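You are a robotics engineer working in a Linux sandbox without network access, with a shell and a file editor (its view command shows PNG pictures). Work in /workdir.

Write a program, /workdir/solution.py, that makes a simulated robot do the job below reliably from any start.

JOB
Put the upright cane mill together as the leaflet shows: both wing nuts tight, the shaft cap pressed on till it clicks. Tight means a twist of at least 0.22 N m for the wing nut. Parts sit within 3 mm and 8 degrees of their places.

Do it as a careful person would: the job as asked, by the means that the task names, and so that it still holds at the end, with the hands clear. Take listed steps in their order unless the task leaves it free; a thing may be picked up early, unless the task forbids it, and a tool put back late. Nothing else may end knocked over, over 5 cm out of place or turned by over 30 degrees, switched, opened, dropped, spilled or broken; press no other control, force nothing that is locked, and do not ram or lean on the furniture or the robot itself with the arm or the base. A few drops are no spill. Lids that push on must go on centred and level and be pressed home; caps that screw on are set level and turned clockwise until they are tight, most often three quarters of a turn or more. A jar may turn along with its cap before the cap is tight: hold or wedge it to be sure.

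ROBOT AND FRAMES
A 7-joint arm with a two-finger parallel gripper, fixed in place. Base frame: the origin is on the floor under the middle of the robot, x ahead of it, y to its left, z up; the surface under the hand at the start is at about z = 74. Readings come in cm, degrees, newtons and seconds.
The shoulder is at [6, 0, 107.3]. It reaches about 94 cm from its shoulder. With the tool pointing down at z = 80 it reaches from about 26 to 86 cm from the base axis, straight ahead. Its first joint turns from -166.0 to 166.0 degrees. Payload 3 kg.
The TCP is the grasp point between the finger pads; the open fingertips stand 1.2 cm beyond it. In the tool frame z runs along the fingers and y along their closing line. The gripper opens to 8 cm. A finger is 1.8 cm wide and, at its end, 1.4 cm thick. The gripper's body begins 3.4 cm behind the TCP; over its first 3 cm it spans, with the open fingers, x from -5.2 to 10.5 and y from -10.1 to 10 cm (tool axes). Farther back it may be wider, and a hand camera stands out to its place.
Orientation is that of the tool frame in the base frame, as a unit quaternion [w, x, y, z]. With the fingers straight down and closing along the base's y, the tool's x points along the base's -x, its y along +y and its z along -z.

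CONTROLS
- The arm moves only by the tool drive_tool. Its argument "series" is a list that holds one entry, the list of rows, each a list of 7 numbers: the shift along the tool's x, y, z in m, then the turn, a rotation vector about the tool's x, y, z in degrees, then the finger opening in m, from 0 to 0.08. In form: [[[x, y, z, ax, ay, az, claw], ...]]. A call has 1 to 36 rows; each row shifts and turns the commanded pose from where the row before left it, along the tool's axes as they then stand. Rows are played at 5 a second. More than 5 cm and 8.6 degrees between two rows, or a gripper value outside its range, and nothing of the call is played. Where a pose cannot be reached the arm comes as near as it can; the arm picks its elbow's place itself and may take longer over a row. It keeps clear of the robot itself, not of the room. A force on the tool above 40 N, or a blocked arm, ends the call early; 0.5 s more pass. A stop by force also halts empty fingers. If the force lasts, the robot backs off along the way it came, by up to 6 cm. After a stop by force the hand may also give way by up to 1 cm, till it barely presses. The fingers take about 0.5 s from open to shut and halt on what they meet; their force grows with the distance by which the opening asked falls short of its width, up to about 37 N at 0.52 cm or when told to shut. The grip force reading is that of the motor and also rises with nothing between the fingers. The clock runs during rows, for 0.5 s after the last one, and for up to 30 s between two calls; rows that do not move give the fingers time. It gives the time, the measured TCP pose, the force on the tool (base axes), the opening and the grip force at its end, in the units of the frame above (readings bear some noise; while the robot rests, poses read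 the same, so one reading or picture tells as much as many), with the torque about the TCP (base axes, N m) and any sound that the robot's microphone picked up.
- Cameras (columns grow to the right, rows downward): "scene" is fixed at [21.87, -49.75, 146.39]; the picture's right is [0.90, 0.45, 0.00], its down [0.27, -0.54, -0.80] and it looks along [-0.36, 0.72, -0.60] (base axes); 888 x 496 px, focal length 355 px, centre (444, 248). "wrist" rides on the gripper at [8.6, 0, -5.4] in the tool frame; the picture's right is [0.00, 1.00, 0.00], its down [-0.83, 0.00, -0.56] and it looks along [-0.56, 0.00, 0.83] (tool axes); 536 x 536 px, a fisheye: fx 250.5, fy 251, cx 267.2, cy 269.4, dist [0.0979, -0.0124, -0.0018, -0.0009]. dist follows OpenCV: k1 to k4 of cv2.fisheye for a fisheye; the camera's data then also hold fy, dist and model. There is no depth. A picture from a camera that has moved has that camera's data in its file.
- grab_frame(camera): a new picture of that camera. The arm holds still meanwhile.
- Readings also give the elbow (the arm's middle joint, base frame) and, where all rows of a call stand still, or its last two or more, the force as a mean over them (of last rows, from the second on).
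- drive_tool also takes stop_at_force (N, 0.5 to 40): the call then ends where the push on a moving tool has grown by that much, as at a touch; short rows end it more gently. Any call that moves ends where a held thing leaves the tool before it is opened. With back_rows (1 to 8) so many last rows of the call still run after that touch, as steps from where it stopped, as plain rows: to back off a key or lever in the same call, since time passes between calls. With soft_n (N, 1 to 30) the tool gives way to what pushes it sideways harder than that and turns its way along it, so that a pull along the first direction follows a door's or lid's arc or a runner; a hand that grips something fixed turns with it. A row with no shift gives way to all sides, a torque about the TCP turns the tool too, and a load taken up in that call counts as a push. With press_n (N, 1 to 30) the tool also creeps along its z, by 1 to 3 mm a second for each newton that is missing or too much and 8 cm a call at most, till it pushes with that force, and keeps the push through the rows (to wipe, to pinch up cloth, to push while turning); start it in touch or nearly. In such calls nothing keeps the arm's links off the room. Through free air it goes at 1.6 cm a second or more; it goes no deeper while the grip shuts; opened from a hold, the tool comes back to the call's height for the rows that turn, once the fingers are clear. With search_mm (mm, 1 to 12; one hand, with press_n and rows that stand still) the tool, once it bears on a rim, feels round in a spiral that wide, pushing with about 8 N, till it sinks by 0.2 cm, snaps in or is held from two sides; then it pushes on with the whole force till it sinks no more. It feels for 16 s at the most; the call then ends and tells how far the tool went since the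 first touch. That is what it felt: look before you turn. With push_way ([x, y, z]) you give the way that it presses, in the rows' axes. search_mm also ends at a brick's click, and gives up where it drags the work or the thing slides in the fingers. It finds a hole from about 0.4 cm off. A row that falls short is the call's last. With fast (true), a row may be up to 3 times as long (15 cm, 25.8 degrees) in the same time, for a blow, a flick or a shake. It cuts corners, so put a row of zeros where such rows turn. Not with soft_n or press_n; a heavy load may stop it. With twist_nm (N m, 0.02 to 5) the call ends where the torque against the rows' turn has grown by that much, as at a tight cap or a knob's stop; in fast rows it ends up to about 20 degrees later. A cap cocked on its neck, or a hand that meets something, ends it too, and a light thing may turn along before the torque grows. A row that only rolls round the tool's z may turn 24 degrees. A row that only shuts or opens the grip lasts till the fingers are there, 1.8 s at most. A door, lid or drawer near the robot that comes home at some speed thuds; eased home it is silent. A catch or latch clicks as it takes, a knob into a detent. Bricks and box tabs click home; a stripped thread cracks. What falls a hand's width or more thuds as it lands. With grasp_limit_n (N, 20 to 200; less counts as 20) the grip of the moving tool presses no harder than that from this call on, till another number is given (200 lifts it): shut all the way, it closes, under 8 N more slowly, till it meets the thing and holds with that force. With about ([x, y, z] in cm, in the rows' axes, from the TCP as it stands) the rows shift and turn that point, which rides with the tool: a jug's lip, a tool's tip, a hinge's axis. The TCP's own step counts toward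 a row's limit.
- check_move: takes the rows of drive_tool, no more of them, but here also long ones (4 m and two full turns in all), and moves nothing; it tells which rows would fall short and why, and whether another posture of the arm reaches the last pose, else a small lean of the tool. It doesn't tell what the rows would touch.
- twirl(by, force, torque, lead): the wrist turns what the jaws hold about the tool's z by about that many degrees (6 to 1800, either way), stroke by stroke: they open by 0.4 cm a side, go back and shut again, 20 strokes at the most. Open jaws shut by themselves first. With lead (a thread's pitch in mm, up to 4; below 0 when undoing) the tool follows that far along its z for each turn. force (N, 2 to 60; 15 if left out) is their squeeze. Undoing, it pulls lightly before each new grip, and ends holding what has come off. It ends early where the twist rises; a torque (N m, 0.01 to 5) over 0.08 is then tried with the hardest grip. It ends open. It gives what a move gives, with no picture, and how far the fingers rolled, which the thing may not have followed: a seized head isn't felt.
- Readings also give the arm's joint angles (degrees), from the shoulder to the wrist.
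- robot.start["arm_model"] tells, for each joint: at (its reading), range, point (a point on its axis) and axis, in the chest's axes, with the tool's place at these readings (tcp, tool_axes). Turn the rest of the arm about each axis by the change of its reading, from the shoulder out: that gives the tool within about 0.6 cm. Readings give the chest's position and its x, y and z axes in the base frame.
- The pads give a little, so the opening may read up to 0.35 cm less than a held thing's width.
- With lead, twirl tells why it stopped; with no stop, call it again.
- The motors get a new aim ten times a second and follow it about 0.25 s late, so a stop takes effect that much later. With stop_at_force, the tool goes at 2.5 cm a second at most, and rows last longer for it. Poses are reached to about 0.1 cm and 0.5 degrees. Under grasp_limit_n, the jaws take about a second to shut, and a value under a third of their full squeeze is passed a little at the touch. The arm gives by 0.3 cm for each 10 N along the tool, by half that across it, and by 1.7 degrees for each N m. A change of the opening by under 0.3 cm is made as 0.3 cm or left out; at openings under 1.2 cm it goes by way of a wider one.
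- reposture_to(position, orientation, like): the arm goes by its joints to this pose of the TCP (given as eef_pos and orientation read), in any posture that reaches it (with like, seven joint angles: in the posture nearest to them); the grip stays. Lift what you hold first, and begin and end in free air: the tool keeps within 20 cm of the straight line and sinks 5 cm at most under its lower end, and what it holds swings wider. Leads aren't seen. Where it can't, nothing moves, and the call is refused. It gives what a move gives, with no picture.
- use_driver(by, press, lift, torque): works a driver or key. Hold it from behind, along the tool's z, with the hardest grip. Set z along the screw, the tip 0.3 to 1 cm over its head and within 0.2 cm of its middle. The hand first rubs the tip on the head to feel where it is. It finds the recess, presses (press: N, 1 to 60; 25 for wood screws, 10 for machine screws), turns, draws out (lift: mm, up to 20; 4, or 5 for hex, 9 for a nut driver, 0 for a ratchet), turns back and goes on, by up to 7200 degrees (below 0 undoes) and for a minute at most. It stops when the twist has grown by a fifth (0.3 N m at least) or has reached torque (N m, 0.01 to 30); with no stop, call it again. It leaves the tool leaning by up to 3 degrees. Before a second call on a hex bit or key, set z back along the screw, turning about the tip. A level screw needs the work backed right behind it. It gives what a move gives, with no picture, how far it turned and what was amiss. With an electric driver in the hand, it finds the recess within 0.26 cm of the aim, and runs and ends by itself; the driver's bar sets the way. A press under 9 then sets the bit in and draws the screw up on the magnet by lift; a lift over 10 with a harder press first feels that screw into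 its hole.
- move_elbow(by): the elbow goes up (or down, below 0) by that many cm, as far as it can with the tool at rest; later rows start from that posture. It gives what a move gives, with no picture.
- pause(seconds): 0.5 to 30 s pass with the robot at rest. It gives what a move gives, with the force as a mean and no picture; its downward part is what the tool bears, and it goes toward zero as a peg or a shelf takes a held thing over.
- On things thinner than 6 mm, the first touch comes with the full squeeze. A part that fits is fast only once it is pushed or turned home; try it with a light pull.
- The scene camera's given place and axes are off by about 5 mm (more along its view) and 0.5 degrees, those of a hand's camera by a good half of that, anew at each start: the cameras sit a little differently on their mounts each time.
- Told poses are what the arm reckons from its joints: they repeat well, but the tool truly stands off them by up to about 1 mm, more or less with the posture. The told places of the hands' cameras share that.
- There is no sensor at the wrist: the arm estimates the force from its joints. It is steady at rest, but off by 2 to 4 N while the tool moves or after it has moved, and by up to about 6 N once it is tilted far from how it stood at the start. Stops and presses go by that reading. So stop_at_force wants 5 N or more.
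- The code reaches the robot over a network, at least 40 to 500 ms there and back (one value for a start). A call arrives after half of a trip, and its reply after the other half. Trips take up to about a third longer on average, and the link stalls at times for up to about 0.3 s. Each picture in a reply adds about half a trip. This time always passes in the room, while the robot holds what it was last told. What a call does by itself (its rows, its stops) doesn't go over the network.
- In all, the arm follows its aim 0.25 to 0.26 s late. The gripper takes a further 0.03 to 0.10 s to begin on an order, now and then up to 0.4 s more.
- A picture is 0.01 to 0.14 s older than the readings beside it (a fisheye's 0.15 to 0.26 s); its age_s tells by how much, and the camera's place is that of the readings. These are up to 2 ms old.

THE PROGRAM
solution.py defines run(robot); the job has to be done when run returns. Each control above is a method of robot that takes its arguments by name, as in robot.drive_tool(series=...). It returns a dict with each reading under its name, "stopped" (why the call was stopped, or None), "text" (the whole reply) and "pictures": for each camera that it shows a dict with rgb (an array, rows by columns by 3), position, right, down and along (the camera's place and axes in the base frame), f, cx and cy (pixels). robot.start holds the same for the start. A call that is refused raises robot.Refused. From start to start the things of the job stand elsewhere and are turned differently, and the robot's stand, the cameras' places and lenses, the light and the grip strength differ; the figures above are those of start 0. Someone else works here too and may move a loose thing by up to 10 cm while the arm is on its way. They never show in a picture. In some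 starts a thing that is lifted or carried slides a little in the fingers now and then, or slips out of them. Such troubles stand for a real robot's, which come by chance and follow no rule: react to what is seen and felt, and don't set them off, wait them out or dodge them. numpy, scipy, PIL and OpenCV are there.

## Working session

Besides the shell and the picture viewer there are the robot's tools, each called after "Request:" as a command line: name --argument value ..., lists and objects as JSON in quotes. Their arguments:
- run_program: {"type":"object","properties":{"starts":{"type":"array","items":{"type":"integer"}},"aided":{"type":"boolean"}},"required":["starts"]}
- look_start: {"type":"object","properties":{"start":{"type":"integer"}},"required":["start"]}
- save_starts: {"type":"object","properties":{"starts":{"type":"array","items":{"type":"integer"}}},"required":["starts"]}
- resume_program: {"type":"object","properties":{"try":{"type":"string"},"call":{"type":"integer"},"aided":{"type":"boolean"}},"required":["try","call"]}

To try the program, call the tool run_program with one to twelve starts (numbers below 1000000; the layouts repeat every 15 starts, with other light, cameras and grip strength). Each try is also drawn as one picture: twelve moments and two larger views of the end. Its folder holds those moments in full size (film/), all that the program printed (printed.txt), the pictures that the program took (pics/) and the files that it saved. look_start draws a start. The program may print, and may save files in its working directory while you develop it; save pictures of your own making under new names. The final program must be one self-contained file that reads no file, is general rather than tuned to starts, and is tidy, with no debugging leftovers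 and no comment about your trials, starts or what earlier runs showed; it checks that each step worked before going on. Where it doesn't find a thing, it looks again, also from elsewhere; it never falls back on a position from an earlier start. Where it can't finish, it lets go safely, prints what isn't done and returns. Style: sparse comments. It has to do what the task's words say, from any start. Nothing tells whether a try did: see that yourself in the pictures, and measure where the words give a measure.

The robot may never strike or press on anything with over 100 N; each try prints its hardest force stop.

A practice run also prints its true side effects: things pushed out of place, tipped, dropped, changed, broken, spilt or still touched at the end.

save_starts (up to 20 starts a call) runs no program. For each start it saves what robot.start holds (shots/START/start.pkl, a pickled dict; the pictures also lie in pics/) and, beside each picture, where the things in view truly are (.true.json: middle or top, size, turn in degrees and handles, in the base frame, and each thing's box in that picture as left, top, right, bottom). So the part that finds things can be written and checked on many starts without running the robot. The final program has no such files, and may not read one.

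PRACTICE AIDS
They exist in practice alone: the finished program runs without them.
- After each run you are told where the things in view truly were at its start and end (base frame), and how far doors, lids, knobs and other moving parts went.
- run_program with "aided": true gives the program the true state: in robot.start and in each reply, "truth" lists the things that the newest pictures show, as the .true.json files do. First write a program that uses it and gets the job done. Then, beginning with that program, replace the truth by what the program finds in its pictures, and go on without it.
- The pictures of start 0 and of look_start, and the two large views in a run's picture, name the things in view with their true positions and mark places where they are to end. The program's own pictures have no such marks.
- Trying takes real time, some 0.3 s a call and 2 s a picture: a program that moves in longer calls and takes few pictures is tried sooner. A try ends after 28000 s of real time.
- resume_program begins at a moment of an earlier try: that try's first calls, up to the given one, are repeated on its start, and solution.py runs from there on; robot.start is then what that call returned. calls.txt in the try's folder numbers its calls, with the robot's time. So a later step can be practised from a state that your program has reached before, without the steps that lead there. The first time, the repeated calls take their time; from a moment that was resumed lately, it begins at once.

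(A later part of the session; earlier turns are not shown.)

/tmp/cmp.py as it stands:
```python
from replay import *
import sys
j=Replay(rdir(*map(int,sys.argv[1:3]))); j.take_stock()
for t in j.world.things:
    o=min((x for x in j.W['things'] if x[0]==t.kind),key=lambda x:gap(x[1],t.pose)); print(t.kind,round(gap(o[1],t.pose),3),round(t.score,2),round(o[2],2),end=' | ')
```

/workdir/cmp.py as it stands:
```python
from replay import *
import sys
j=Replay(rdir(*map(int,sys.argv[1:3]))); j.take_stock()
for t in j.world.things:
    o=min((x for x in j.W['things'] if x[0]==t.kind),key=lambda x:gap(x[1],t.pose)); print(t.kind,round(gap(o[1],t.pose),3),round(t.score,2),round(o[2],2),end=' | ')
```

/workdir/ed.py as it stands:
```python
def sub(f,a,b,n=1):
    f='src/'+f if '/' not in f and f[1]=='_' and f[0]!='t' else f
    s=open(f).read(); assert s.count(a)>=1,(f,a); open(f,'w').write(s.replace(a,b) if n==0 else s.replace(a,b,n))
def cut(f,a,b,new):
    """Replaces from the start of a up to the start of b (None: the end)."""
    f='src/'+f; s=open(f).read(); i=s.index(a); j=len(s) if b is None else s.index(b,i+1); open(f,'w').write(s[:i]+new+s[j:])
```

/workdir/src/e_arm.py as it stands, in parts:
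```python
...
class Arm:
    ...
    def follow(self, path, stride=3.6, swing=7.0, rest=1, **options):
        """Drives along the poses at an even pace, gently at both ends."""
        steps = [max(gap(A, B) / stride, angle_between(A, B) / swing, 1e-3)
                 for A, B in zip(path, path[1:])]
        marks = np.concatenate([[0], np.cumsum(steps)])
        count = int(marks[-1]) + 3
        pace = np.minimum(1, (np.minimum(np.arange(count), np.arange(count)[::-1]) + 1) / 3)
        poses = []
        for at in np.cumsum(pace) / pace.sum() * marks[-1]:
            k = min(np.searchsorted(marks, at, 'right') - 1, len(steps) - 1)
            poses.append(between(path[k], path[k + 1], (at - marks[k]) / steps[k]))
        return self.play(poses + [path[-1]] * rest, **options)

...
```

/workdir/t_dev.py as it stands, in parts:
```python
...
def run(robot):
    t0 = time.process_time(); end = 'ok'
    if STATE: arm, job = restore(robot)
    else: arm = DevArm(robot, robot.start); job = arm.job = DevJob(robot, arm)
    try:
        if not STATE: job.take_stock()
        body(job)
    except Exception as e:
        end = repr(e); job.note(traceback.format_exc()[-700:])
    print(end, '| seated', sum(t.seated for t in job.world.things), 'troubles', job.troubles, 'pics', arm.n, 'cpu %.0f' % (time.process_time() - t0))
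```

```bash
        while claw is not None and clear < len(path) - 1 and min(obstacles.room(path[clear], widest, True)) < 0.6:
            clear += 1
        if clear and not arm.follow(path[:clear + 1], rest=0) or not arm.follow(path[clear:] + [T], claw=claw):
            raise Trouble(f'stopped on the way: {arm.stopped}')
''')
sub('j_look.py',"    def scan(self, views, without=(), around=None, radius=15.0):\n        cells, allowed = self.world.cells, self.world.on_table\n",
"    def scan(self, views, around=None, radius=15.0, skip=()):\n        cells, allowed = self.world.cells, self.world.on_table\n        for point in skip:\n            allowed = allowed & (np.linalg.norm((cells - point)[..., :2], axis=-1) > 3)\n")
sub('j_look.py',"            if thing not in without and (around is None or thing.shape.distance(apply(inv(thing.pose), around)) < radius + 15):","            if around is None or thing.shape.distance(apply(inv(thing.pose), around)) < radius + 15:")
cut('j_look.py',"    def find_again(","    def note(",'''    def find_again(self, thing, point):
        """Looks for a thing that has been moved or has fallen, first near a point and then all over the table."""
        world, skip = self.world, []
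        self.note(f'looking for the {thing.kind} near {point.round(1)}')
        if thing in world.things:
            world.things.remove(thing)
        point = np.array([*point[:2], TABLE])
        views = self.inspect(point, 2, lowest=26)
        for radius in (16.0, 32.0, 200.0):
            if radius > 100:
                views += self.sweep()
            for _ in range(4):
                best = self.likeliest(thing.kind, views, point, radius, skip)
                self.note(f'  {radius} {best and (best.core.round(1), round(tilt_of(best.pose)), f"{best.score:.2f} {best.share:.2f}")}')
                if best is None:
                    break
                if sum(np.linalg.norm(view.eye - best.core) < 24 for view in views) < 2:
                    world.things.append(best)
                    try:
                        views += self.inspect(best.core, 2)
                    finally:
                        world.things.remove(best)
                    best = self.likeliest(thing.kind, views, best.core, 6.0, skip) or best
                    self.note(f'  close {(best.core.round(1), round(tilt_of(best.pose)), f"{best.score:.2f} {best.share:.2f}")}')
                if best.score + best.share > 1.3:
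                    thing.pose, thing.score, thing.seated = best.pose, best.score, False
                    blockers = world.blockers(thing.core)
                    refit(thing, best_views(views, thing.core, blockers), blockers, 0.2)
                    world.things.append(thing)
                    return views
                skip.append(best.core)
        raise Trouble(f'a {thing.kind} is nowhere in sight')

    def likeliest(self, kind, views, point, radius, skip):
        """The best find on the table, on the rack or on the mill, or None."""
        world, found = self.world, []
        floors = [(0.0, None), (RACK_Z, 'rack'), (TRAY_Z, 'frame')]
        floors += [(POST_Z + 1.4, 'plate')] * any(thing.kind == 'plate' and thing.seated for thing in world.things)
        for floor, base in floors:
            scan = self.scan(views, point, radius, skip)
            for thing in world.things:
                if thing.kind == base:
                    scan.allowed = scan.allowed & (thing.shape.distance(apply(inv(thing.pose), scan.cells + UP * (floor - 0.1))) < 0.3)
            if scan.allowed.any():
                found += scan.search([kind], floor)
        return max(found, key=lambda thing: thing.score, default=None)

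    def review(self, point, views):
        """After a fall, looks whether the parts round about are still in their places."""
        for thing in self.world.around(point, radius=25.0):
            if thing.kind not in FIXTURES and all(self.seems_gone(thing, view) for view in
                                                  best_views(views, thing.core, self.world.blockers(thing.core, thing), 2)):
                self.find_again(thing, thing.core)

''')
EOF
cat > src/k_job.py <<'EOF'


# ---------------------------------------------------------------- moving the parts

class Handler(Surveyor):
    """Takes parts up and puts them down."""

    def approach(self, thing, planner):
        """Hovers over a thing until the pictures agree with the plan for it, and gives that plan."""
        arm, views, trusted = self.arm, [], set()
        for _ in range(7):
            move = planner()
            if move is None:
                raise Trouble(f'there is no way to get at the {thing.kind}')
            self.aimed, opening = thing.pose @ move.grasp.tool, move.grasp.opening or 6.0
            hover, joints = self.hover(self.aimed, move.from_joints, opening)
            if views and gap(arm.tool, hover) < 1.0 and angle_between(arm.tool, hover) < 8:
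                return move, views
            self.travel(hover, joints, opening)
            views = views[-1:] + [arm.look()]
            missing = self.keep_track(thing, views, trusted)
            if missing:
                before, views = missing.core, []
                self.find_again(missing, before)
                if np.linalg.norm(missing.core - before) < 0.5:
                    trusted.add(missing)
        raise Trouble(f'the {thing.kind} does not hold still in the pictures')

    def hover(self, T, joints, opening):
        """The lowest pose over T that leaves some room."""
        obstacles = self.world.obstacles().near(T)
        rungs = ladder(self.kin, T, joints, T[2, 3] + 19)
        return next((rung for rung in rungs[1:] if min(obstacles.room(rung[0], opening)) > 0.9), rungs[-1])

    def keep_track(self, thing, views, trusted):
        """Fits a thing anew. Gives it or a neighbour if that is not where it was."""
        world, before = self.world, thing.pose
        share = refit(thing, views, world.blockers(thing.core, thing))
        colour = self.colour_at(thing, views[-1]) or 0.0
        self.note(f'  seen {thing.kind} moved {(thing.pose - before)[:3, 3]} turn {rotvec(thing.pose @ inv(before))} share {share:.2f} colour {colour:.2f}')
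        if share + colour < 0.75:
            thing.pose = before
            if thing not in trusted:
                return thing
        return next((other for other in world.around(thing.core, thing, *trusted)
                     if other in world.loose() and self.seems_gone(other, views[-1])), None)

    def reach(self, thing, planner):
        """Brings the open fingers round a thing in the way that the planner likes best, and gives that plan."""
        arm, world = self.arm, self.world
        move, views = self.approach(thing, planner)
        self.note(f'  plan cost {move.cost:.1f} tilt {180 - tilt_of(thing.pose @ move.grasp.tool):.0f}>{180 - tilt_of(move.goal @ move.grasp.tool):.0f} {move.from_joints.round()}')
        hover, grasp = arm.tool, move.grasp
        T = thing.pose @ grasp.tool
        arm.line(raised(T, max(hover[2, 3] - T[2, 3] - 0.5, 1.2)), 2, claw=grasp.opening)
        self.gently(raised(T, 1.2), rest=1)
        view = arm.look()
        turning = 0.3 if LOOKS[thing.kind].period and thing.kind not in ROLLERS else 0
        lean = 0 if thing.level else 0.2
        seen, share = fit(thing.shape, thing.pose, views + [view], (0.5, 0.5, lean, lean, lean, turning), (4, 3, 2, 1.5),
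                          world.blockers(thing.core, thing), pivot=LOOKS[thing.kind].core)
        self.note(f'  close {(seen - thing.pose)[:3, 3]} {rotvec(seen @ inv(thing.pose))} {share:.2f} view {getattr(view, "n", 0)}')
        if self.seems_gone(thing, view):
            raise Trouble(f'the {thing.kind} is no longer there')
        thing.pose = seen
        arm.settle(raised(seen @ grasp.tool, 1.2), 0.05)
        self.gently(seen @ grasp.tool)
        return move

    def pick(self, thing, planner):
        arm, move = self.arm, self.reach(thing, planner)
        grasp = move.grasp
        arm.grip(0)
        off = inv(arm.tool) @ thing.pose @ grasp.tool
        self.note(f'  grip {arm.opening} for {grasp.width:.2f} off {off[:3, 3]}')
        if not max(grasp.width - grasp.slack, 0.5) <= arm.opening <= grasp.width + 0.35:
            arm.grip(grasp.opening)
            raise Trouble(f'the fingers missed the {thing.kind}')
        self.grip = shift(0, -off[1, 3], 0) @ inv(arm.tool) @ thing.pose
        self.held, self.width = thing, arm.opening
        thing.seated = False
        self.lift(2.5)
        return move

    def lift(self, height):
        arm, T = self.arm, raised(self.arm.tool, height)
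        for _ in range(3):
            free = arm.line(T, 1.5, stop_at_force=22)
            self.check_hold()
            if free:
                return
            if arm.force[2] < -25:
                break
        self.release()
        raise Trouble('the part is stuck')

    def drag(self, thing, planner):
        """Slides a thing along the table under the shut fingertips."""
        arm, (move, _) = self.arm, self.approach(thing, planner)
        T, way = thing.pose @ move.grasp.tool, (move.goal - thing.pose)[:3, 3]
        arm.line(raised(T, arm.tool[2, 3] - T[2, 3]), 2, claw=0, rest=3)
        self.gently(raised(T, 0.8))
        arm.settle(raised(T, 0.8), 0.05)
        pressing = dict(press_n=20 if thing.kind == 'plate' else 9, push_way=self.downward())
        self.descend(raised(T, -0.2), 6, stride=0.4)
        arm.play([arm.tool] * 5, **pressing)
        self.note(f'  pressed {(arm.tool - T)[:3, 3]} F {arm.force} way {way} tilt {180 - tilt_of(T):.0f}')
        count = int(np.linalg.norm(way) / 0.4)
        arm.play([shift(way * (k + 1) / count) @ arm.tool for k in range(count)], **pressing)
        self.note(f'  dragged {(arm.tool - T)[:3, 3]} F {arm.force} {arm.stopped}')
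        self.rise(4)
        before = thing.core
        self.find_again(thing, before + way / 2)
        if np.linalg.norm(thing.core - before) < 0.5 * np.linalg.norm(way):
            raise Trouble(f'the {thing.kind} did not come along')

    def downward(self):
        return [float(x) for x in -self.arm.tool[2, :3]]

    def descend(self, T, force, **options):
        """Goes down to a pose; a stop by force counts as a touch only if it comes again at once."""
        for _ in range(4):
            before = self.arm.tool
            if self.arm.line(T, stop_at_force=force, **options) or before[2, 3] - self.arm.tool[2, 3] < 0.12:
                break
            self.check_hold()

    def gently(self, T, **options):
        self.descend(T, 9, stride=1.5, **options)
        if self.arm.tool[2, 3] - T[2, 3] > 0.3:
            raise Trouble('the hand met something on its way down')

    def rise(self, height):
        arm = self.arm
        arm.follow([T for T, _ in ladder(self.kin, arm.tool, arm.joints, arm.tool[2, 3] + height + 2.9)] * 1, stride=2.0)

    def check_hold(self):
        if self.held:
            self.held.pose = self.arm.tool @ self.grip
            if self.arm.opening < 0.5 * self.width:
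                raise Trouble(f'the {self.held.kind} slipped out')

    def weigh_up(self, view):
        """Measures how the held thing sits in the fingers; tells whether it has slid."""
        thing, tool = self.held, view.tool
        blockers = self.world.blockers(tool[:3, 3], thing)
        options = dict(blockers=blockers, axes=tool, pivot=inv(self.grip)[:3, 3])
        freedom = (0.4, 0.1, 0.2, 0.05, 0.5, 0.3 if LOOKS[thing.kind].period else 0.02)
        T, share = fit(thing.shape, tool @ self.grip, [view], freedom, **options)
        slid = align(thing.shape, tool @ self.grip, [view], (0.35, 0.03, 0.35, 1, 10, 2), **options)
        slid, other = fit(thing.shape, slid, [view], freedom, (3, 2, 1.5), **options)
        grip = inv(tool) @ (slid if other > share + 0.06 else T)
        change = grip @ inv(self.grip)
        self.note(f'  in hand {change[:3, 3]} {rotvec(change)} {share:.2f}/{other:.2f} w {self.arm.opening} view {getattr(view, "n", 0)}')
        self.grip = grip
        return np.linalg.norm(change[:3, 3]) > 0.3 or np.linalg.norm(rotvec(change)) > 4

    def carry(self, move, height):
        """Brings the held thing to that height over a goal; gives the plan as it then stands and a picture."""
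        arm, thing = self.arm, self.held
        for _ in range(4):
            T = raised(move.goal, height) @ inv(self.grip)
            if gap(arm.tool, T) < 3 and angle_between(arm.tool, T) < 15:
                arm.line(T, 1.5, rest=1)
            else:
                self.travel(T, move.to_joints)
            self.check_hold()
            view = arm.look()
            if not self.weigh_up(view):
                return move, view
            self.check_hold()
            grasp = move.grasp._replace(tool=inv(self.grip))
            goals = [(T, cost + angle_between(T, move.goal) / 20) for T, cost in move.goals]
            move = self.world.plan(thing, goals, [grasp], held=True)
            if move is None:
                break
        raise Trouble(f'the {thing.kind} has slid too far in the fingers')

    def lower(self, goal, force=8, extra=0.1):
        """Lowers the held thing to a pose or till it meets something, and tells how high over the pose it is."""
        self.descend(raised(goal, -extra) @ inv(self.grip), force, stride=0.6)
        self.check_hold()
        self.note(f'  lowered {(self.held.pose - goal)[:3, 3]} F {self.arm.force} {(self.arm.stopped or "")[:60]}')
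        return self.held.pose[2, 3] - goal[2, 3]

    def release(self):
        arm, thing = self.arm, self.held
        arm.grip(min(8.0, self.width + RELEASE + 0.1))
        self.held = None
        self.rise(max(apply(thing.pose, thing.shape.corners)[:, 2].max() + 2 - arm.tool[2, 3], 3))

    def put_down(self, move):
        thing, rough = self.held, move.grasp.slack > 0.5
        if rough:
            self.travel(raised(move.goal, 2.0) @ inv(self.grip), move.to_joints)
        else:
            move, _ = self.carry(move, 2.0)
        self.lower(move.goal, 7, 0.1)
        thing.pose = shift(*(thing.pose - move.goal)[:2, 3], 0) @ move.goal
        self.release()
        if rough:
            self.find_again(thing, thing.core)

    def fetch(self, thing, planner):
        self.put_down(self.pick(thing, planner))

    def recover(self):
        """Frees the hand after a step that went wrong."""
        arm, thing = self.arm, self.held
        if thing is None:
            self.rise(6)
        elif arm.opening < 0.5 * self.width:
            self.held, point = None, arm.tool[:3, 3]
            self.note(f'  lost view {getattr(arm.look(), "n", 0)}')
            self.review(point, self.find_again(thing, point))
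        else:
            self.check_hold()
            move = self.world.put_away(thing, self.grip, self.width)
            if move is None:
                raise Trouble(f'there is no place to put the {thing.kind} down')
            self.put_down(move)


# ---------------------------------------------------------------- the job

SEATED = 0.22
NUT_TIGHT_Z, NUT_GRIP_Z, NUT_LEAD, NUT_TWIST = 16.2, 18.6, 0.125, 0.75


class Job(Handler):
    def aim(self, seat, goal, view):
        """The goal as this picture shows it, going by the part that takes the held one or else by the frame."""
        world = self.world
        bases = [thing for thing in world.things if thing.kind == seat.base and thing.seated]
        for base in sorted(bases, key=lambda thing: gap(thing.pose, goal))[:1] + world.things[:1]:
            blockers = world.blockers(goal[:3, 3], base, self.held) + [(self.held.shape, view.tool @ self.grip)]
            local = apply(inv(base.pose), goal[:3, 3])
            T, share = fit(base.shape, base.pose, [view], (0.3, 0.3, 0.08, 0, 0, 0.03), (4, 3, 2, 1.5), blockers, pivot=local)
            if share > 0.2:
                spot = apply(T, [np.copysign(seat.x, local[0]) if base.kind in ('frame', 'plate') else 0, 0, 0])
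                self.note(f'  aim {base.kind} {(spot - goal[:3, 3])[:2]} dz {T[2, 3] - base.pose[2, 3]:.2f} share {share:.2f}')
                return shift(*(spot - goal[:3, 3])[:2], 0) @ goal
        return goal

    def feel_in(self, force):
        arm = self.arm
        arm.play([arm.tool] * 2, press_n=force, search_mm=4, push_way=self.downward())
        self.note('  felt: ' + ' | '.join(line for line in arm.text.split('\n') if 'search' in line or 'touch' in line)[:300])
        self.check_hold()

    def insert(self, move, seat):
        """Puts the held part on its seat. Where a hexagon does not take, it tries other turns."""
        arm, thing = self.arm, self.held
        force = 12 if seat.kind in ('crank', 'cap') else 8
        for wiggle in (0, 0, 9, -9, 18, -18, 27, -27) if seat.kind in ('gear', 'crank') else (0, 0, 0, 0):
            move, view = self.carry(move, seat.entry + 1.5)
            goal = self.aim(seat, move.goal, view) @ rz(wiggle)
            arm.line(raised(goal, seat.entry + 0.3) @ inv(self.grip), 1)
            arm.settle(raised(goal, seat.entry + 0.3) @ inv(self.grip))
            left = self.lower(goal, force)
            for _ in range(2):
                if left > SEATED:
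                    self.note(f'  stuck view {getattr(arm.look(), "n", 0)}')
                    self.feel_in(force)
                    goal = shift(*(thing.pose - goal)[:2, 3], 0) @ goal
                    before, left = left, self.lower(goal, force)
                    if left > before - 0.15:
                        break
            if wiggle and left < 1.45:
                goal = goal @ rz(-wiggle)
                arm.line(raised(goal, left + 0.1) @ inv(self.grip), 1, 3)
                left = self.lower(goal, force)
            if left <= SEATED:
                thing.pose = goal
                return
            self.lift(max(seat.entry + 1.0 - left, 0.5))
        raise Trouble(f'the {seat.kind} does not go in')

    def press_home(self):
        arm = self.arm
        for force in (16, 22, 30):
            if 'snap' not in arm.heard:
                arm.play([arm.tool] * 8, press_n=force, push_way=self.downward())
                self.note(f'  pressed {force} z {(arm.tool @ self.grip)[2, 3] - TABLE:.2f} F {arm.force} {arm.heard}')
        if 'snap' not in arm.heard:
            raise Trouble('the cap has not clicked')

    def confirm(self, thing):
        """Makes sure that a part has stayed on its seat."""
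        views, blockers = [self.arm.look()], self.world.blockers(thing.core, thing)
        freedom = (0.2, 0.2, 0.03, 0, 0, 0.3 if LOOKS[thing.kind].period else 0)
        T, share = fit(thing.shape, thing.pose, views, freedom, (3, 2, 1.5), blockers)
        self.note(f'  confirm {(T - thing.pose)[:3, 3]} {wrap(yaw_of(T) - yaw_of(thing.pose)):.1f} {share:.2f} {self.arm.heard} view {getattr(views[0], "n", 0)}')
        if share < 0.27:
            T, share = fit(thing.shape, thing.pose, self.inspect(thing.core, 2), freedom, (3, 2, 1.5), blockers)
            self.note(f'  confirm again {(T - thing.pose)[:3, 3]} {wrap(yaw_of(T) - yaw_of(thing.pose)):.1f} {share:.2f}')
        thing.seated = share > 0.22
        if thing.seated:
            thing.pose = T
        else:
            self.review(thing.core, self.find_again(thing, thing.core))

    def mount(self, thing, planner, seat):
        turn_known = not thing.lying
        move = self.pick(thing, planner)
        self.arm.heard = ''
        self.insert(move, seat)
        if thing.kind == 'cap':
            self.press_home()
        self.release()
        self.confirm(thing)
        if not turn_known or thing.kind in ROLLERS and self.width > (1.7 if thing.kind == 'short' else 1.2):
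            thing.seated = False

    def tighten(self, nut):
        """Turns a wing nut by its body, half a turn at a time."""
        arm, world = self.arm, self.world
        poses = np.array([shift(*nut.pose[:2, 3], TABLE + NUT_GRIP_Z) @ rz(yaw_of(nut.pose) + turn) @ TOOL_DOWN for turn in (0, 180)])
        joints, _ = self.kin.solve(poses)
        k = np.argmin(np.abs(joints[:, 6] + 90))
        self.travel(raised(poses[k], 4), joints[k], 5.4)
        view, blockers = arm.look(), world.blockers(nut.core, nut)
        nut.pose = align(nut.shape, nut.pose, [view], (0, 0, 0, 0, 0, 10 + 30 * len(nut.failures)), blockers)
        nut.pose, share = fit(nut.shape, nut.pose, [view], (0.2, 0.2, 0, 0, 0, 1), blockers=blockers)
        self.note(f'  nut {(nut.pose - poses[k])[:2, 3]} {wrap(yaw_of(nut.pose) - yaw_of(poses[k]), 180):.1f} {share:.2f} j7 {arm.joints[6]} view {getattr(view, "n", 0)}')
        turn = wrap(yaw_of(nut.pose) - yaw_of(poses[k]), 180)
        T = shift(*(nut.pose - poses[k])[:2, 3], nut.pose[2, 3] - TABLE - last_seat(nut).z) @ poses[k] @ rz(-turn)
        arm.line(raised(T, 2.5))
        arm.settle(raised(T, 2.5))
        self.gently(T)
        for _ in range(20):
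            arm.settle(T)
            arm.grip(0)
            if not 1.2 < arm.opening < 2.6:
                arm.grip(5.4)
                self.rise(4)
                self.confirm(nut)
                raise Trouble('the fingers missed the wing nut')
            start = arm.tool
            if not arm.roll(max(45 - arm.joints[6], 30), twist_nm=0.6):
                for _ in range(10):
                    if arm.torque[2] < NUT_TWIST and arm.joints[6] < 105 and not arm.roll(6):
                        break
            angle, tight = -wrap(yaw_of(arm.tool) - yaw_of(start) + 150) + 150, arm.torque[2] >= NUT_TWIST
            self.note(f'  stroke {angle:.0f} z {nut.pose[2, 3] - TABLE:.2f} w {arm.opening} M {arm.torque} F {arm.force} {(arm.stopped or "")[:70]}')
            sunk = NUT_LEAD * angle / 360
            nut.pose, T = raised(nut.pose, -sunk) @ rz(-angle), raised(T, -sunk) @ rz(angle)
            arm.grip(5.4)
            if tight:
                break
            if arm.joints[6] > 0:
                arm.roll(-180)
                T = T @ rz(-180)
        self.rise(5)
        nut.tight = tight and nut.pose[2, 3] < TABLE + NUT_TIGHT_Z + 0.15
        if not nut.tight:
            raise Trouble('a wing nut does not come down tight')

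    def ways_to_free(self, thing, seat):
        """The (cost, thing, action, planner) that brings a thing to a better place, in a list that may be empty."""
        world = self.world
        fallen = thing.lying and thing.kind in ('bush', 'gear', 'cap')
        planner = world.righter(thing) if fallen else world.fetcher(thing, seat)
        move = planner()
        ways = [(1.5 + move.cost, thing, self.fetch, planner)] if move else []
        if thing.kind not in ROLLERS + ('crank',) and (not move or move.cost > 8):
            planner = world.dragger(thing)
            move = planner()
            ways += [(10 + move.cost, thing, self.drag, planner)] if move else []
        return ways

    def ways_round(self, thing, seat):
        """Ways to get at a thing that is hard to take: to move it, or to move a neighbour."""
        world, ways = self.world, self.ways_to_free(thing, seat)
        if all(way[0] > 9 for way in ways):
            now = world.can_take(thing, thing.pose)
            for other in world.around(thing.core, thing, radius=14):
                then = world.can_take(thing, thing.pose, (other,)) if other in world.loose() else np.inf
                if then < now - 1 or other in world.loose() and not ways:
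                    ways += [(cost + min(then, 20), *way) for cost, *way in self.ways_to_free(other, last_seat(other))]
        return ways

    def next_action(self, seat):
        """The (cost, thing, action, planner) that brings a seat nearest to being filled, or None."""
        world, options = self.world, []
        things = world.loose(seat.kind)
        things = [thing for thing in things if gap(thing.pose, world.seat_goals(seat)[0][0]) < 1] or things
        for thing in things:
            planner = functools.partial(world.to_seat, thing, seat)
            move = planner()
            if move:
                options.append((move.cost - self.near_mill(thing), thing, functools.partial(self.mount, seat=seat), planner))
        for thing in things:
            if min((option[0] for option in options), default=np.inf) > 5:
                options += self.ways_round(thing, seat)
        return min(options, key=lambda option: option[0], default=None)

    def near_mill(self, thing):
        return thing.kind not in ROLLERS and FRAME.distance(apply(inv(self.world.frame), thing.core)) < 12

    def attempt(self, thing, action, *planner):
        self.note(f'{getattr(action, "func", action).__name__} {thing.kind} from {thing.core.round(1)}')
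        self.aimed = thing.pose
        try:
            return action(thing, *planner)
        except Trouble as trouble:
            self.note(f'TROUBLE {trouble} | {self.arm.stopped}')
            thing.failures.append(self.aimed)
        for _ in range(3):
            try:
                return self.recover()
            except Trouble as trouble:
                self.note(f'TROUBLE in recovering: {trouble} | {self.arm.stopped}')
                pass
        raise Trouble('the hand could not be freed')

    def make_room(self):
        """Moves aside the parts that the hand could not get at once the mill stands taller."""
        world = self.world
        for thing in filter(self.near_mill, world.loose()):
            seat = last_seat(thing)
            for _ in range(5):
                cost = world.onward_cost(thing, thing.pose, seat) if thing in world.things else 0
                way = min(self.ways_round(thing, seat), key=lambda way: way[0], default=None) if cost > 5 else None
                if way is None or way[0] > cost:
                    break
                self.attempt(*way[1:])

    def work_on(self, seat):
        world = self.world
        if world.seated_in(seat):
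            return self.attempt(world.seated_in(seat), self.tighten)
        if not world.loose(seat.kind):
            self.find_again(Thing(seat.kind, world.frame), world.frame[:3, 3])
        option = self.next_action(seat)
        if option is None:
            raise Trouble(f'no {seat.kind} can be reached')
        self.attempt(*option[1:])

    def assemble(self):
        tries = collections.Counter()
        while todo := [k for k, seat in enumerate(SEATS) if not self.world.done(seat)]:
            seat = SEATS[todo[0]]
            tries[todo[0]] += 1
            if tries[todo[0]] > 12:
                raise Trouble(f'a {seat.kind} could not be put in')
            if tries[todo[0]] == 1 and seat.kind in ('long', 'gear', 'plate') and seat.x == 0:
                self.make_room()
            self.work_on(seat)
EOF
sed -i 's/ + 2.9)\] \* 1, stride/ + 2.9)], stride/' src/k_job.py
sed -i 's/self.held = self.grip = self.bearing = None/self.held = self.grip = self.width = self.aimed = self.bearing = None/' src/j_look.py
python3 - <<'EOF'
from ed import *
sub('./e10.py',"    def attempt(s,thing,action,planner):\n","    def attempt(s,thing,action,planner=None):\n        if planner is None: thing.tight=True; return\n")
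sub('./e10.py',"resting('nut',117)","resting('nut',117,0)")
EOF
./mk.sh; time ./both.sh e10.py
```

```text
0 t49 F nut 7.5(15>15 pinch)
1 t77 F long 4.4(12>12) | M long 1.6(36>54)
2 t91 F gear 1.6(0>0) | F nut 4.3(15>15 pinch) | F short 2.8(20>20) | F long 7.3(0>0) | M long 2.4(12>78)
3 t45 M long 0.2(14>0) | F nut 2.4(0>0)
4 t42 F nut 4.3(0>0 pinch)
5 t49 F nut 2.6(20>20)
6 t50 F nut 3.6(0>0 pinch) | M gear 4.1(40>40)
7 t131 D bush 9.2(0>0) | F nut 3.6(15>15 pinch) | F short 4.0(6>6) | M short 1.2(36>54)
8 t69 F short 1.4(0>0) | F nut 3.9(15>15 pinch) | M plate 3.7(20>20) | F nut 2.5(0>0)
9 t44 M gear 3.8(40>40) | F nut 2.3(0>0)
10 t96 F short 4.2(6>6) | M short 1.7(36>54)
11 t46 F nut 3.6(30>30 pinch)
12 t56 F nut 3.5(15>15 pinch) | F nut 2.2(0>0)
13 t53 F nut 2.9(0>0 pinch) | M long 1.4(14>72)
14 t66 D plate 4.4(0>0) | F nut 3.8(15>15 pinch) | M long 0.8(7>20)
real	9m25.234s
user	16m4.173s
sys	0m0.842s
```

```bash
cd /workdir; python3 - <<'EOF'
from ed import *
sub('e_arm.py','''        """Drives along the poses at an even pace, gently at both ends."""
''','''        """Drives along the poses at an even pace, gently at both ends."""
        path = [*path, path[-1]]
''')
sub('j_look.py',"arm.follow(path[clear:] + [T], claw=claw)","arm.follow(path[clear:], claw=claw)")
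sub('k_job.py',"stop_at_force=22","stop_at_force=25")
sub('./t_dev.py',"    t0 = time.process_time(); end = 'ok'\n","    t0 = time.process_time(); end = 'ok'; cv2.setNumThreads(1)\n")
sub('./t_dev.py',"'cpu %.0f' % (time.process_time() - t0))","'cpu %.0f' % (time.process_time() - t0), 'MB', __import__('resource').getrusage(0).ru_maxrss // 1024)")
EOF
./mk.sh; python3 -m pyflakes solution.py 2>&1 | head; export OMP_NUM_THREADS=1 OPENBLAS_NUM_THREADS=1; python3 cmp.py 29 43 & python3 cmp.py 29 32; wait
```

```text
python3.13: No module named pyflakes
frame 0.002 1.14 1.13 | leaflet 0.014 1.35 1.35 | rack 0.009 1.58 1.58 | crank 0.005 1.56 1.56 | plate 0.002 1.47 1.47 | gear 0.004 1.52 1.52 | gear 0.004 1.49 1.48 | gear 0.006 1.28 1.31 | bush 0.003 1.66 1.66 | bush 0.003 1.62 1.62 | bush 0.008 1.61 1.61 | bush 0.005 1.61 1.6 | bush 0.002 1.6 1.6 | bush 0.005 1.58 1.58 | cap 0.001 1.23 1.26 | nut 0.003 1.64 1.63 | nut 0.004 1.37 1.37 | short 0.007 1.58 1.58 | short 0.005 1.54 1.55 | long 0.001 1.23 1.23 | frame 0.003 0.97 0.96 | leaflet 0.051 1.31 1.32 | rack 0.056 1.4 1.4 | crank 0.004 1.41 1.41 | plate 0.001 1.38 1.39 | gear 0.003 1.43 1.43 | gear 0.003 1.35 1.35 | gear 0.0 1.27 1.26 | bush 0.004 1.52 1.52 | bush 0.002 1.52 1.52 | bush 0.002 1.51 1.51 | bush 0.002 1.49 1.49 | bush 0.001 1.48 1.48 | bush 0.005 1.4 1.4 | cap 0.001 1.32 1.31 | nut 0.003 1.47 1.47 | nut 0.002 1.42 1.41 | short 0.001 1.53 1.51 | short 0.01 1.47 1.46 | long 0.003 1.34 1.34 | 
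```

Request:
run_program --starts '[45,47,49,52,53,55,58,59]'

```text
start 45: the program ran to its end; ended at 827 s after 359 calls; force stops 0; side effects: none; picture: runs/030_start45/film.png
truly, at the start (base frame, cm): bronze bush middle [50.0, 19.4, 75.1], turned 155.0 degrees; bronze bush middle [54.4, 37.8, 75.1], turned -163.0 degrees; bronze bush middle [47.4, 36.8, 75.1], turned 148.0 degrees; bronze bush middle [63.4, 36.5, 75.1], turned -157.0 degrees; bronze bush middle [39.3, 24.0, 75.1], turned 60.0 degrees; bronze bush middle [61.7, 48.5, 75.1], turned -165.0 degrees; short roller middle [8.0, 56.7, 80.5], turned -68.0 degrees; black gear middle [79.6, 32.8, 75.1], turned 66.0 degrees; black gear middle [53.7, 26.0, 75.1], turned -114.0 degrees; short roller middle [31.1, 82.5, 80.5], turned -112.0 degrees; black gear middle [69.0, 23.0, 75.1], turned 21.0 degrees; green bridge plate middle [35.0, 37.9, 74.7], turned -46.0 degrees; red crank middle [10.2, 66.2, 81.4], turned -45.0 degrees; wing nut middle [46.5, 64.8, 74.7], turned -139.0 degrees; wing nut middle [58.9, 18.0, 74.7], turned -138.0 degrees; black shaft cap middle [66.9, 7.7, 75.0], turned 175.0 degrees
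truly, at the end (base frame, cm): bronze bush middle [50.0, 19.4, 75.1], turned 155.0 degrees; bronze bush middle [44.6, 50.1, 79.3], turned -74.0 degrees; bronze bush middle [63.4, 36.5, 75.1], turned -157.0 degrees; bronze bush middle [39.3, 24.0, 75.1], turned 60.0 degrees; short roller middle [37.3, 57.3, 84.9], turned -101.0 degrees; black gear middle [79.6, 32.8, 75.1], turned 66.0 degrees; long drive roller middle [41.1, 53.8, 87.0], turned 75.0 degrees; black gear middle [53.7, 25.9, 75.1], turned -114.0 degrees; short roller middle [44.6, 50.1, 84.9], turned -41.0 degrees; black gear middle [77.6, 22.1, 75.1], turned 21.0 degrees; green bridge plate middle [35.0, 37.9, 74.7], turned -46.0 degrees; red crank middle [10.2, 66.2, 81.4], turned -45.0 degrees; wing nut middle [54.4, 35.4, 74.8], turned -9.0 degrees; wing nut middle [58.9, 18.0, 74.7], turned -138.0 degrees; black shaft cap middle [66.9, 7.7, 75.0], turned 175.0 degrees
Trouble('a gear could not be put in') | seated 6 troubles 13 pics 90 cpu 129 MB 352

start 47: the program ran to its end; ended at 354 s after 144 calls; force stops 0; side effects: yd wing1 is still touched; picture: runs/030_start47/film.png
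truly, at the start (base frame, cm): bronze bush middle [52.2, -52.2, 75.1], turned -150.0 degrees; bronze bush middle [55.0, -24.3, 75.1], turned 143.0 degrees; bronze bush middle [38.9, -74.3, 75.1], turned 35.0 degrees; bronze bush middle [34.7, -49.0, 75.1], turned 22.0 degrees; bronze bush middle [15.1, -55.7, 75.1], turned -94.0 degrees; bronze bush middle [23.3, -52.4, 75.1], turned 0.0 degrees; short roller middle [86.2, -26.9, 80.5], turned 59.0 degrees; black gear middle [40.5, -42.3, 75.1], turned 115.0 degrees; long drive roller middle [80.0, -32.8, 76.4], turned 16.0 degrees; black gear middle [69.1, -40.6, 75.1], turned -59.0 degrees; short roller middle [63.8, -0.5, 80.5], turned -127.0 degrees; black gear middle [35.8, -61.9, 75.1], turned 144.0 degrees; green bridge plate middle [40.3, -27.2, 74.7], turned -130.0 degrees; red crank middle [74.7, -2.6, 81.4], turned -136.0 degrees; wing nut middle [53.6, -59.1, 74.7], turned -137.0 degrees; wing nut middle [50.5, -70.1, 74.7], turned -138.0 degrees
truly, at the end (base frame, cm): bronze bush middle [64.4, -30.3, 79.3], turned 173.0 degrees; bronze bush middle [60.8, -34.0, 79.3], turned -172.0 degrees; bronze bush middle [57.3, -37.5, 79.3], turned -79.0 degrees; bronze bush middle [34.7, -49.0, 75.1], turned 22.0 degrees; bronze bush middle [15.1, -55.7, 75.1], turned -94.0 degrees; short roller middle [86.2, -26.9, 80.5], turned 59.0 degrees; black gear middle [40.5, -42.3, 75.1], turned 115.0 degrees; long drive roller middle [80.0, -32.8, 76.4], turned 16.0 degrees; black gear middle [45.7, -53.4, 75.1], turned -139.0 degrees; short roller middle [63.8, -0.5, 80.5], turned -127.0 degrees; black gear middle [35.8, -61.9, 75.1], turned 144.0 degrees; green bridge plate middle [40.3, -27.2, 74.7], turned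 -130.0 degrees; red crank middle [74.7, -2.6, 81.4], turned -136.0 degrees; wing nut middle [21.3, -68.3, 76.8], turned -47.0 degrees; wing nut middle [50.5, -70.1, 74.7], turned -138.0 degrees; black shaft cap middle [28.4, -39.0, 75.0], turned -67.0 degrees
Trouble('the hand could not be freed') | seated 3 troubles 5 pics 51 cpu 82 MB 354

start 49: the program ran to its end; ended at 645 s after 281 calls; force stops 0; side effects: none; picture: runs/030_start49/film.png
truly, at the start (base frame, cm): bronze bush middle [65.2, 3.0, 75.1], turned -153.0 degrees; bronze bush middle [54.2, 18.1, 75.1], turned 114.0 degrees; bronze bush middle [56.6, 28.2, 75.1], turned 100.0 degrees; bronze bush middle [41.4, 26.4, 75.1], turned -58.0 degrees; bronze bush middle [69.5, 10.0, 75.1], turned -84.0 degrees; bronze bush middle [61.0, 9.7, 75.1], turned 24.0 degrees; short roller middle [15.3, 83.8, 80.5], turned -156.0 degrees; black gear middle [42.9, 15.1, 75.1], turned 128.0 degrees; long drive roller middle [58.9, 48.4, 82.6], turned 111.0 degrees; black gear middle [79.0, 16.3, 75.1], turned -113.0 degrees; short roller middle [32.9, 80.5, 80.5], turned 114.0 degrees; black gear middle [64.5, 20.5, 75.1], turned -7.0 degrees; green bridge plate middle [26.0, 31.9, 74.7], turned -40.0 degrees; red crank middle [6.1, 55.6, 81.4], turned -40.0 degrees; wing nut middle [75.4, 23.2, 74.7], turned -2.0 degrees; wing nut middle [33.6, 38.4, 74.7], turned 108.0 degrees
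truly, at the end (base frame, cm): bronze bush middle [65.2, 3.0, 75.1], turned -153.0 degrees; bronze bush middle [54.2, 18.1, 75.1], turned 114.0 degrees; bronze bush middle [69.5, 10.0, 75.1], turned -84.0 degrees; short roller middle [37.3, 50.3, 84.9], turned 139.0 degrees; black gear middle [42.8, 15.2, 75.1], turned 128.0 degrees; long drive roller middle [41.1, 46.7, 87.0], turned -105.0 degrees; black gear middle [79.0, 16.2, 75.1], turned -113.0 degrees; short roller middle [44.6, 43.1, 84.9], turned -161.0 degrees; black gear middle [64.3, 20.5, 75.1], turned -7.0 degrees; green bridge plate middle [50.9, 27.0, 74.7], turned 20.0 degrees; red crank middle [6.1, 55.6, 81.4], turned -40.0 degrees; wing nut middle [75.4, 23.2, 74.7], turned -2.0 degrees; wing nut middle [38.3, 40.7, 74.8], turned -69.0 degrees; black shaft cap middle [69.2, 33.8, 75.0], turned 32.0 degrees
Trouble('a gear could not be put in') | seated 6 troubles 14 pics 69 cpu 189 MB 354

start 52: the program ran to its end; ended at 639 s after 252 calls; force stops 0; side effects: none; picture: runs/030_start52/film.png
truly, at the start (base frame, cm): bronze bush middle [37.7, -12.4, 75.1], turned 85.0 degrees; bronze bush middle [55.0, -35.2, 75.1], turned -15.0 degrees; bronze bush middle [62.3, -27.5, 75.1], turned 110.0 degrees; bronze bush middle [45.7, 0.3, 75.1], turned -78.0 degrees; bronze bush middle [50.7, 10.0, 75.1], turned 8.0 degrees; bronze bush middle [71.8, -30.3, 75.1], turned -9.0 degrees; short roller middle [47.3, 18.6, 80.5], turned -17.0 degrees; black gear middle [50.1, -10.4, 75.1], turned -119.0 degrees; long drive roller middle [66.6, 58.4, 82.6], turned -65.0 degrees; black gear middle [69.8, -14.6, 75.1], turned 104.0 degrees; short roller middle [67.9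, 50.9, 76.4], turned -89.0 degrees; black gear middle [38.0, -5.2, 75.1], turned -60.0 degrees; green bridge plate middle [37.5, 15.8, 74.7], turned -84.0 degrees; red crank middle [42.1, 47.1, 81.4], turned -89.0 degrees; wing nut middle [34.9, -19.0, 74.7], turned -172.0 degrees; wing nut middle [63.4, -3.3, 74.7], turned 164.0 degrees
truly, at the end (base frame, cm): bronze bush middle [37.7, -12.4, 75.1], turned 85.0 degrees; bronze bush middle [62.3, -27.5, 75.1], turned 110.0 degrees; bronze bush middle [44.4, 3.8, 75.1], turned 8.0 degrees; short roller middle [57.0, 19.1, 84.9], turned -86.0 degrees; black gear middle [50.1, -10.4, 75.1], turned -119.0 degrees; long drive roller middle [56.9, 14.0, 87.0], turned 90.0 degrees; black gear middle [69.8, -14.6, 75.1], turned 104.0 degrees; short roller middle [57.0, 8.9, 84.9], turned 22.0 degrees; black gear middle [38.0, -5.2, 75.1], turned -60.0 degrees; green bridge plate middle [37.5, 15.8, 74.7], turned -84.0 degrees; red crank middle [42.1, 47.1, 81.4], turned -89.0 degrees; wing nut middle [34.9, -19.0, 74.7], turned -172.0 degrees; wing nut middle [46.9, -29.8, 74.8], turned 107.0 degrees; black shaft cap middle [62.6, -9.4, 75.0], turned 52.0 degrees; leaflet middle [86.5, 12.2, 87.3], turned -95.0 degrees; roller block middle [48.1, 46.6, 76.8], turned -90.0 degrees
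Trouble('a short is nowhere in sight') | seated 5 troubles 2 pics 77 cpu 200 MB 353

start 53: the program ran to its end; ended at 783 s after 333 calls; force stops 0; side effects: none; picture: runs/030_start53/film.png
truly, at the start (base frame, cm): bronze bush middle [40.8, 0.5, 75.1], turned 173.0 degrees; bronze bush middle [41.1, -23.4, 75.1], turned -28.0 degrees; bronze bush middle [74.6, -26.3, 75.1], turned 12.0 degrees; bronze bush middle [48.1, -33.1, 75.1], turned 124.0 degrees; bronze bush middle [48.8, -19.1, 75.1], turned -122.0 degrees; bronze bush middle [58.1, -14.8, 75.1], turned 180.0 degrees; short roller middle [76.3, 34.1, 80.5], turned -68.0 degrees; black gear middle [49.0, -11.0, 75.1], turned -146.0 degrees; long drive roller middle [39.6, 19.0, 82.6], turned -111.0 degrees; black gear middle [68.3, -4.9, 75.1], turned -19.0 degrees; short roller middle [72.6, 19.9, 80.5], turned -12.0 degrees; black gear middle [59.1, -6.5, 75.1], turned -126.0 degrees; green bridge plate middle [48.6, 8.9, 74.7], turned 91.0 degrees; red crank middle [45.7, 46.2, 81.4], turned -93.0 degrees; wing nut middle [68.7, 10.0, 74.7], turned 7.0 degrees; wing nut middle [79.2, -11.4, 74.7], turned -87.0 degrees
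truly, at the end (base frame, cm): bronze bush middle [40.8, 0.5, 75.1], turned 173.0 degrees; bronze bush middle [41.1, -23.4, 75.1], turned -28.0 degrees; bronze bush middle [74.6, -26.3, 75.1], turned 12.0 degrees; bronze bush middle [62.0, 8.9, 79.3], turned -53.0 degrees; short roller middle [62.0, 8.8, 84.9], turned -86.0 degrees; black gear middle [41.2, -12.4, 75.1], turned -150.0 degrees; black gear middle [68.2, -4.8, 75.1], turned -20.0 degrees; black gear middle [59.1, -6.6, 75.1], turned -126.0 degrees; green bridge plate middle [48.6, 8.9, 74.7], turned 91.0 degrees; red crank middle [45.7, 46.2, 81.4], turned -93.0 degrees; wing nut middle [66.6, -17.6, 74.8], turned 25.0 degrees; wing nut middle [79.2, -11.4, 74.7], turned -87.0 degrees; black shaft cap middle [59.8, -28.3, 75.0], turned -85.0 degrees; leaflet middle [93.9, 18.2, 87.3], turned -85.0 degrees
Trouble('a gear could not be put in') | seated 6 troubles 12 pics 85 cpu 167 MB 353

start 55: the program ran to its end; ended at 716 s after 352 calls; force stops 0; side effects: none; picture: runs/030_start55/film.png
truly, at the start (base frame, cm): bronze bush middle [51.8, 24.5, 75.1], turned 110.0 degrees; bronze bush middle [47.1, 16.5, 75.1], turned -125.0 degrees; bronze bush middle [60.7, 9.3, 75.1], turned -138.0 degrees; bronze bush middle [51.9, 3.9, 75.1], turned 18.0 degrees; bronze bush middle [60.6, 47.0, 75.1], turned 105.0 degrees; bronze bush middle [60.3, 16.9, 75.1], turned 98.0 degrees; short roller middle [29.6, 72.2, 80.5], turned -81.0 degrees; black gear middle [80.0, 36.6, 75.1], turned 142.0 degrees; long drive roller middle [19.8, 42.0, 82.6], turned -137.0 degrees; black gear middle [57.9, 28.2, 75.1], turned -59.0 degrees; short roller middle [27.3, 77.0, 76.4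], turned 125.0 degrees; black gear middle [68.2, 13.3, 75.1], turned -114.0 degrees; green bridge plate middle [33.3, 31.0, 74.7], turned 107.0 degrees; red crank middle [10.1, 56.9, 81.4], turned -53.0 degrees; wing nut middle [86.2, 24.6, 74.7], turned -84.0 degrees; wing nut middle [75.2, 9.9, 74.7], turned -172.0 degrees
truly, at the end (base frame, cm): bronze bush middle [60.7, 9.3, 75.1], turned -138.0 degrees; bronze bush middle [51.9, 3.9, 75.1], turned 18.0 degrees; bronze bush middle [60.3, 16.9, 75.1], turned 98.0 degrees; short roller middle [40.9, 46.8, 84.9], turned -41.0 degrees; black gear middle [80.0, 36.6, 75.1], turned 142.0 degrees; long drive roller middle [44.6, 43.1, 87.0], turned -165.0 degrees; black gear middle [57.9, 28.2, 75.1], turned -59.0 degrees; short roller middle [48.2, 39.6, 84.9], turned -99.0 degrees; black gear middle [68.0, 13.2, 75.1], turned -114.0 degrees; green bridge plate middle [33.3, 31.0, 74.7], turned 107.0 degrees; red crank middle [10.1, 56.9, 81.4], turned -53.0 degrees; wing nut middle [86.2, 24.6, 74.7], turned -84.0 degrees; wing nut middle [75.2, 9.9, 74.7], turned -172.0 degrees; black shaft cap middle [67.2, 23.1, 75.0], turned -98.0 degrees
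Trouble('a gear could not be put in') | seated 6 troubles 12 pics 87 cpu 225 MB 352

start 58: the program ran to its end; ended at 598 s after 313 calls; force stops 0; side effects: none; picture: runs/030_start58/film.png
truly, at the start (base frame, cm): bronze bush middle [52.1, -16.2, 75.1], turned -73.0 degrees; bronze bush middle [51.2, -23.6, 75.1], turned -102.0 degrees; bronze bush middle [45.9, -14.5, 75.1], turned 96.0 degrees; bronze bush middle [40.7, -11.4, 75.1], turned 24.0 degrees; bronze bush middle [67.9, -18.8, 75.1], turned -134.0 degrees; bronze bush middle [60.0, -19.1, 75.1], turned 136.0 degrees; short roller middle [69.2, 60.3, 80.5], turned -112.0 degrees; black gear middle [80.2, -19.2, 75.1], turned 131.0 degrees; long drive roller middle [78.1, 15.2, 79.5], turned -112.0 degrees; black gear middle [69.6, -11.9, 75.1], turned -178.0 degrees; short roller middle [69.8, 51.2, 80.5], turned 69.0 degrees; black gear middle [52.0, -1.5, 75.1], turned 47.0 degrees; green bridge plate middle [44.3, 19.3, 74.7], turned -115.0 degrees; red crank middle [47.2, 47.2, 81.4], turned -86.0 degrees; wing nut middle [62.0, -3.5, 74.7], turned -88.0 degrees; wing nut middle [40.8, -24.5, 74.7], turned 82.0 degrees
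truly, at the end (base frame, cm): bronze bush middle [52.1, -16.2, 75.1], turned -73.0 degrees; bronze bush middle [45.9, -14.5, 75.1], turned 96.0 degrees; bronze bush middle [40.7, -11.4, 75.1], turned 24.0 degrees; short roller middle [62.0, 13.8, 84.9], turned -86.0 degrees; black gear middle [80.2, -19.2, 75.1], turned 131.0 degrees; long drive roller middle [62.0, 19.1, 87.0], turned 151.0 degrees; black gear middle [69.6, -11.9, 75.1], turned -178.0 degrees; short roller middle [62.0, 24.1, 84.9], turned -25.0 degrees; black gear middle [52.0, -1.5, 75.1], turned 47.0 degrees; green bridge plate middle [44.3, 19.3, 74.7], turned -115.0 degrees; red crank middle [47.2, 47.2, 81.4], turned -86.0 degrees; wing nut middle [63.3, -26.4, 74.7], turned 61.0 degrees; wing nut middle [40.8, -24.5, 74.7], turned 82.0 degrees; black shaft cap middle [71.2, -1.5, 75.0], turned -127.0 degrees; leaflet middle [91.3, 22.2, 87.3], turned -100.0 degrees
Trouble('a gear could not be put in') | seated 6 troubles 12 pics 70 cpu 138 MB 353

start 59: the program ran to its end; ended at 660 s after 340 calls; force stops 0; side effects: none; picture: runs/030_start59/film.png
truly, at the start (base frame, cm): bronze bush middle [57.8, 6.8, 75.1], turned 27.0 degrees; bronze bush middle [48.3, 13.2, 75.1], turned -58.0 degrees; bronze bush middle [58.1, 39.8, 75.1], turned -31.0 degrees; bronze bush middle [60.9, 13.3, 75.1], turned 11.0 degrees; bronze bush middle [37.4, 22.2, 75.1], turned -97.0 degrees; bronze bush middle [76.8, 25.4, 75.1], turned 170.0 degrees; short roller middle [28.1, 41.5, 80.5], turned -17.0 degrees; black gear middle [61.2, 46.7, 75.1], turned -146.0 degrees; long drive roller middle [29.1, 56.7, 82.8], turned 169.0 degrees; black gear middle [59.8,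 25.5, 75.1], turned 62.0 degrees; short roller middle [27.6, 81.9, 80.5], turned 123.0 degrees; black gear middle [85.5, 28.6, 75.1], turned -173.0 degrees; green bridge plate middle [9.8, 48.4, 74.7], turned 134.0 degrees; red crank middle [10.2, 59.1, 81.4], turned -45.0 degrees; wing nut middle [49.2, 58.8, 74.7], turned -178.0 degrees; wing nut middle [70.3, 19.9, 74.7], turned 67.0 degrees
truly, at the end (base frame, cm): bronze bush middle [48.3, 13.2, 75.1], turned -58.0 degrees; bronze bush middle [60.9, 13.3, 75.1], turned 11.0 degrees; bronze bush middle [76.8, 25.4, 75.1], turned 170.0 degrees; short roller middle [37.3, 50.3, 84.9], turned 139.0 degrees; black gear middle [61.1, 46.7, 75.1], turned -146.0 degrees; long drive roller middle [41.0, 46.7, 87.0], turned 75.0 degrees; black gear middle [59.0, 27.1, 75.1], turned 92.0 degrees; short roller middle [44.5, 43.1, 84.9], turned -100.0 degrees; black gear middle [85.5, 28.6, 75.1], turned -173.0 degrees; green bridge plate middle [9.8, 48.4, 74.7], turned 134.0 degrees; red crank middle [10.2, 59.1, 81.4], turned -45.0 degrees; wing nut middle [69.6, 1.1, 74.8], turned 106.0 degrees; wing nut middle [70.3, 19.9, 74.7], turned 67.0 degrees; black shaft cap middle [65.7, 39.4, 75.0], turned -21.0 degrees; leaflet middle [65.7, 67.5, 87.3], turned -41.0 degrees
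Trouble('a gear could not be put in') | seated 6 troubles 8 pics 84 cpu 152 MB 352
```

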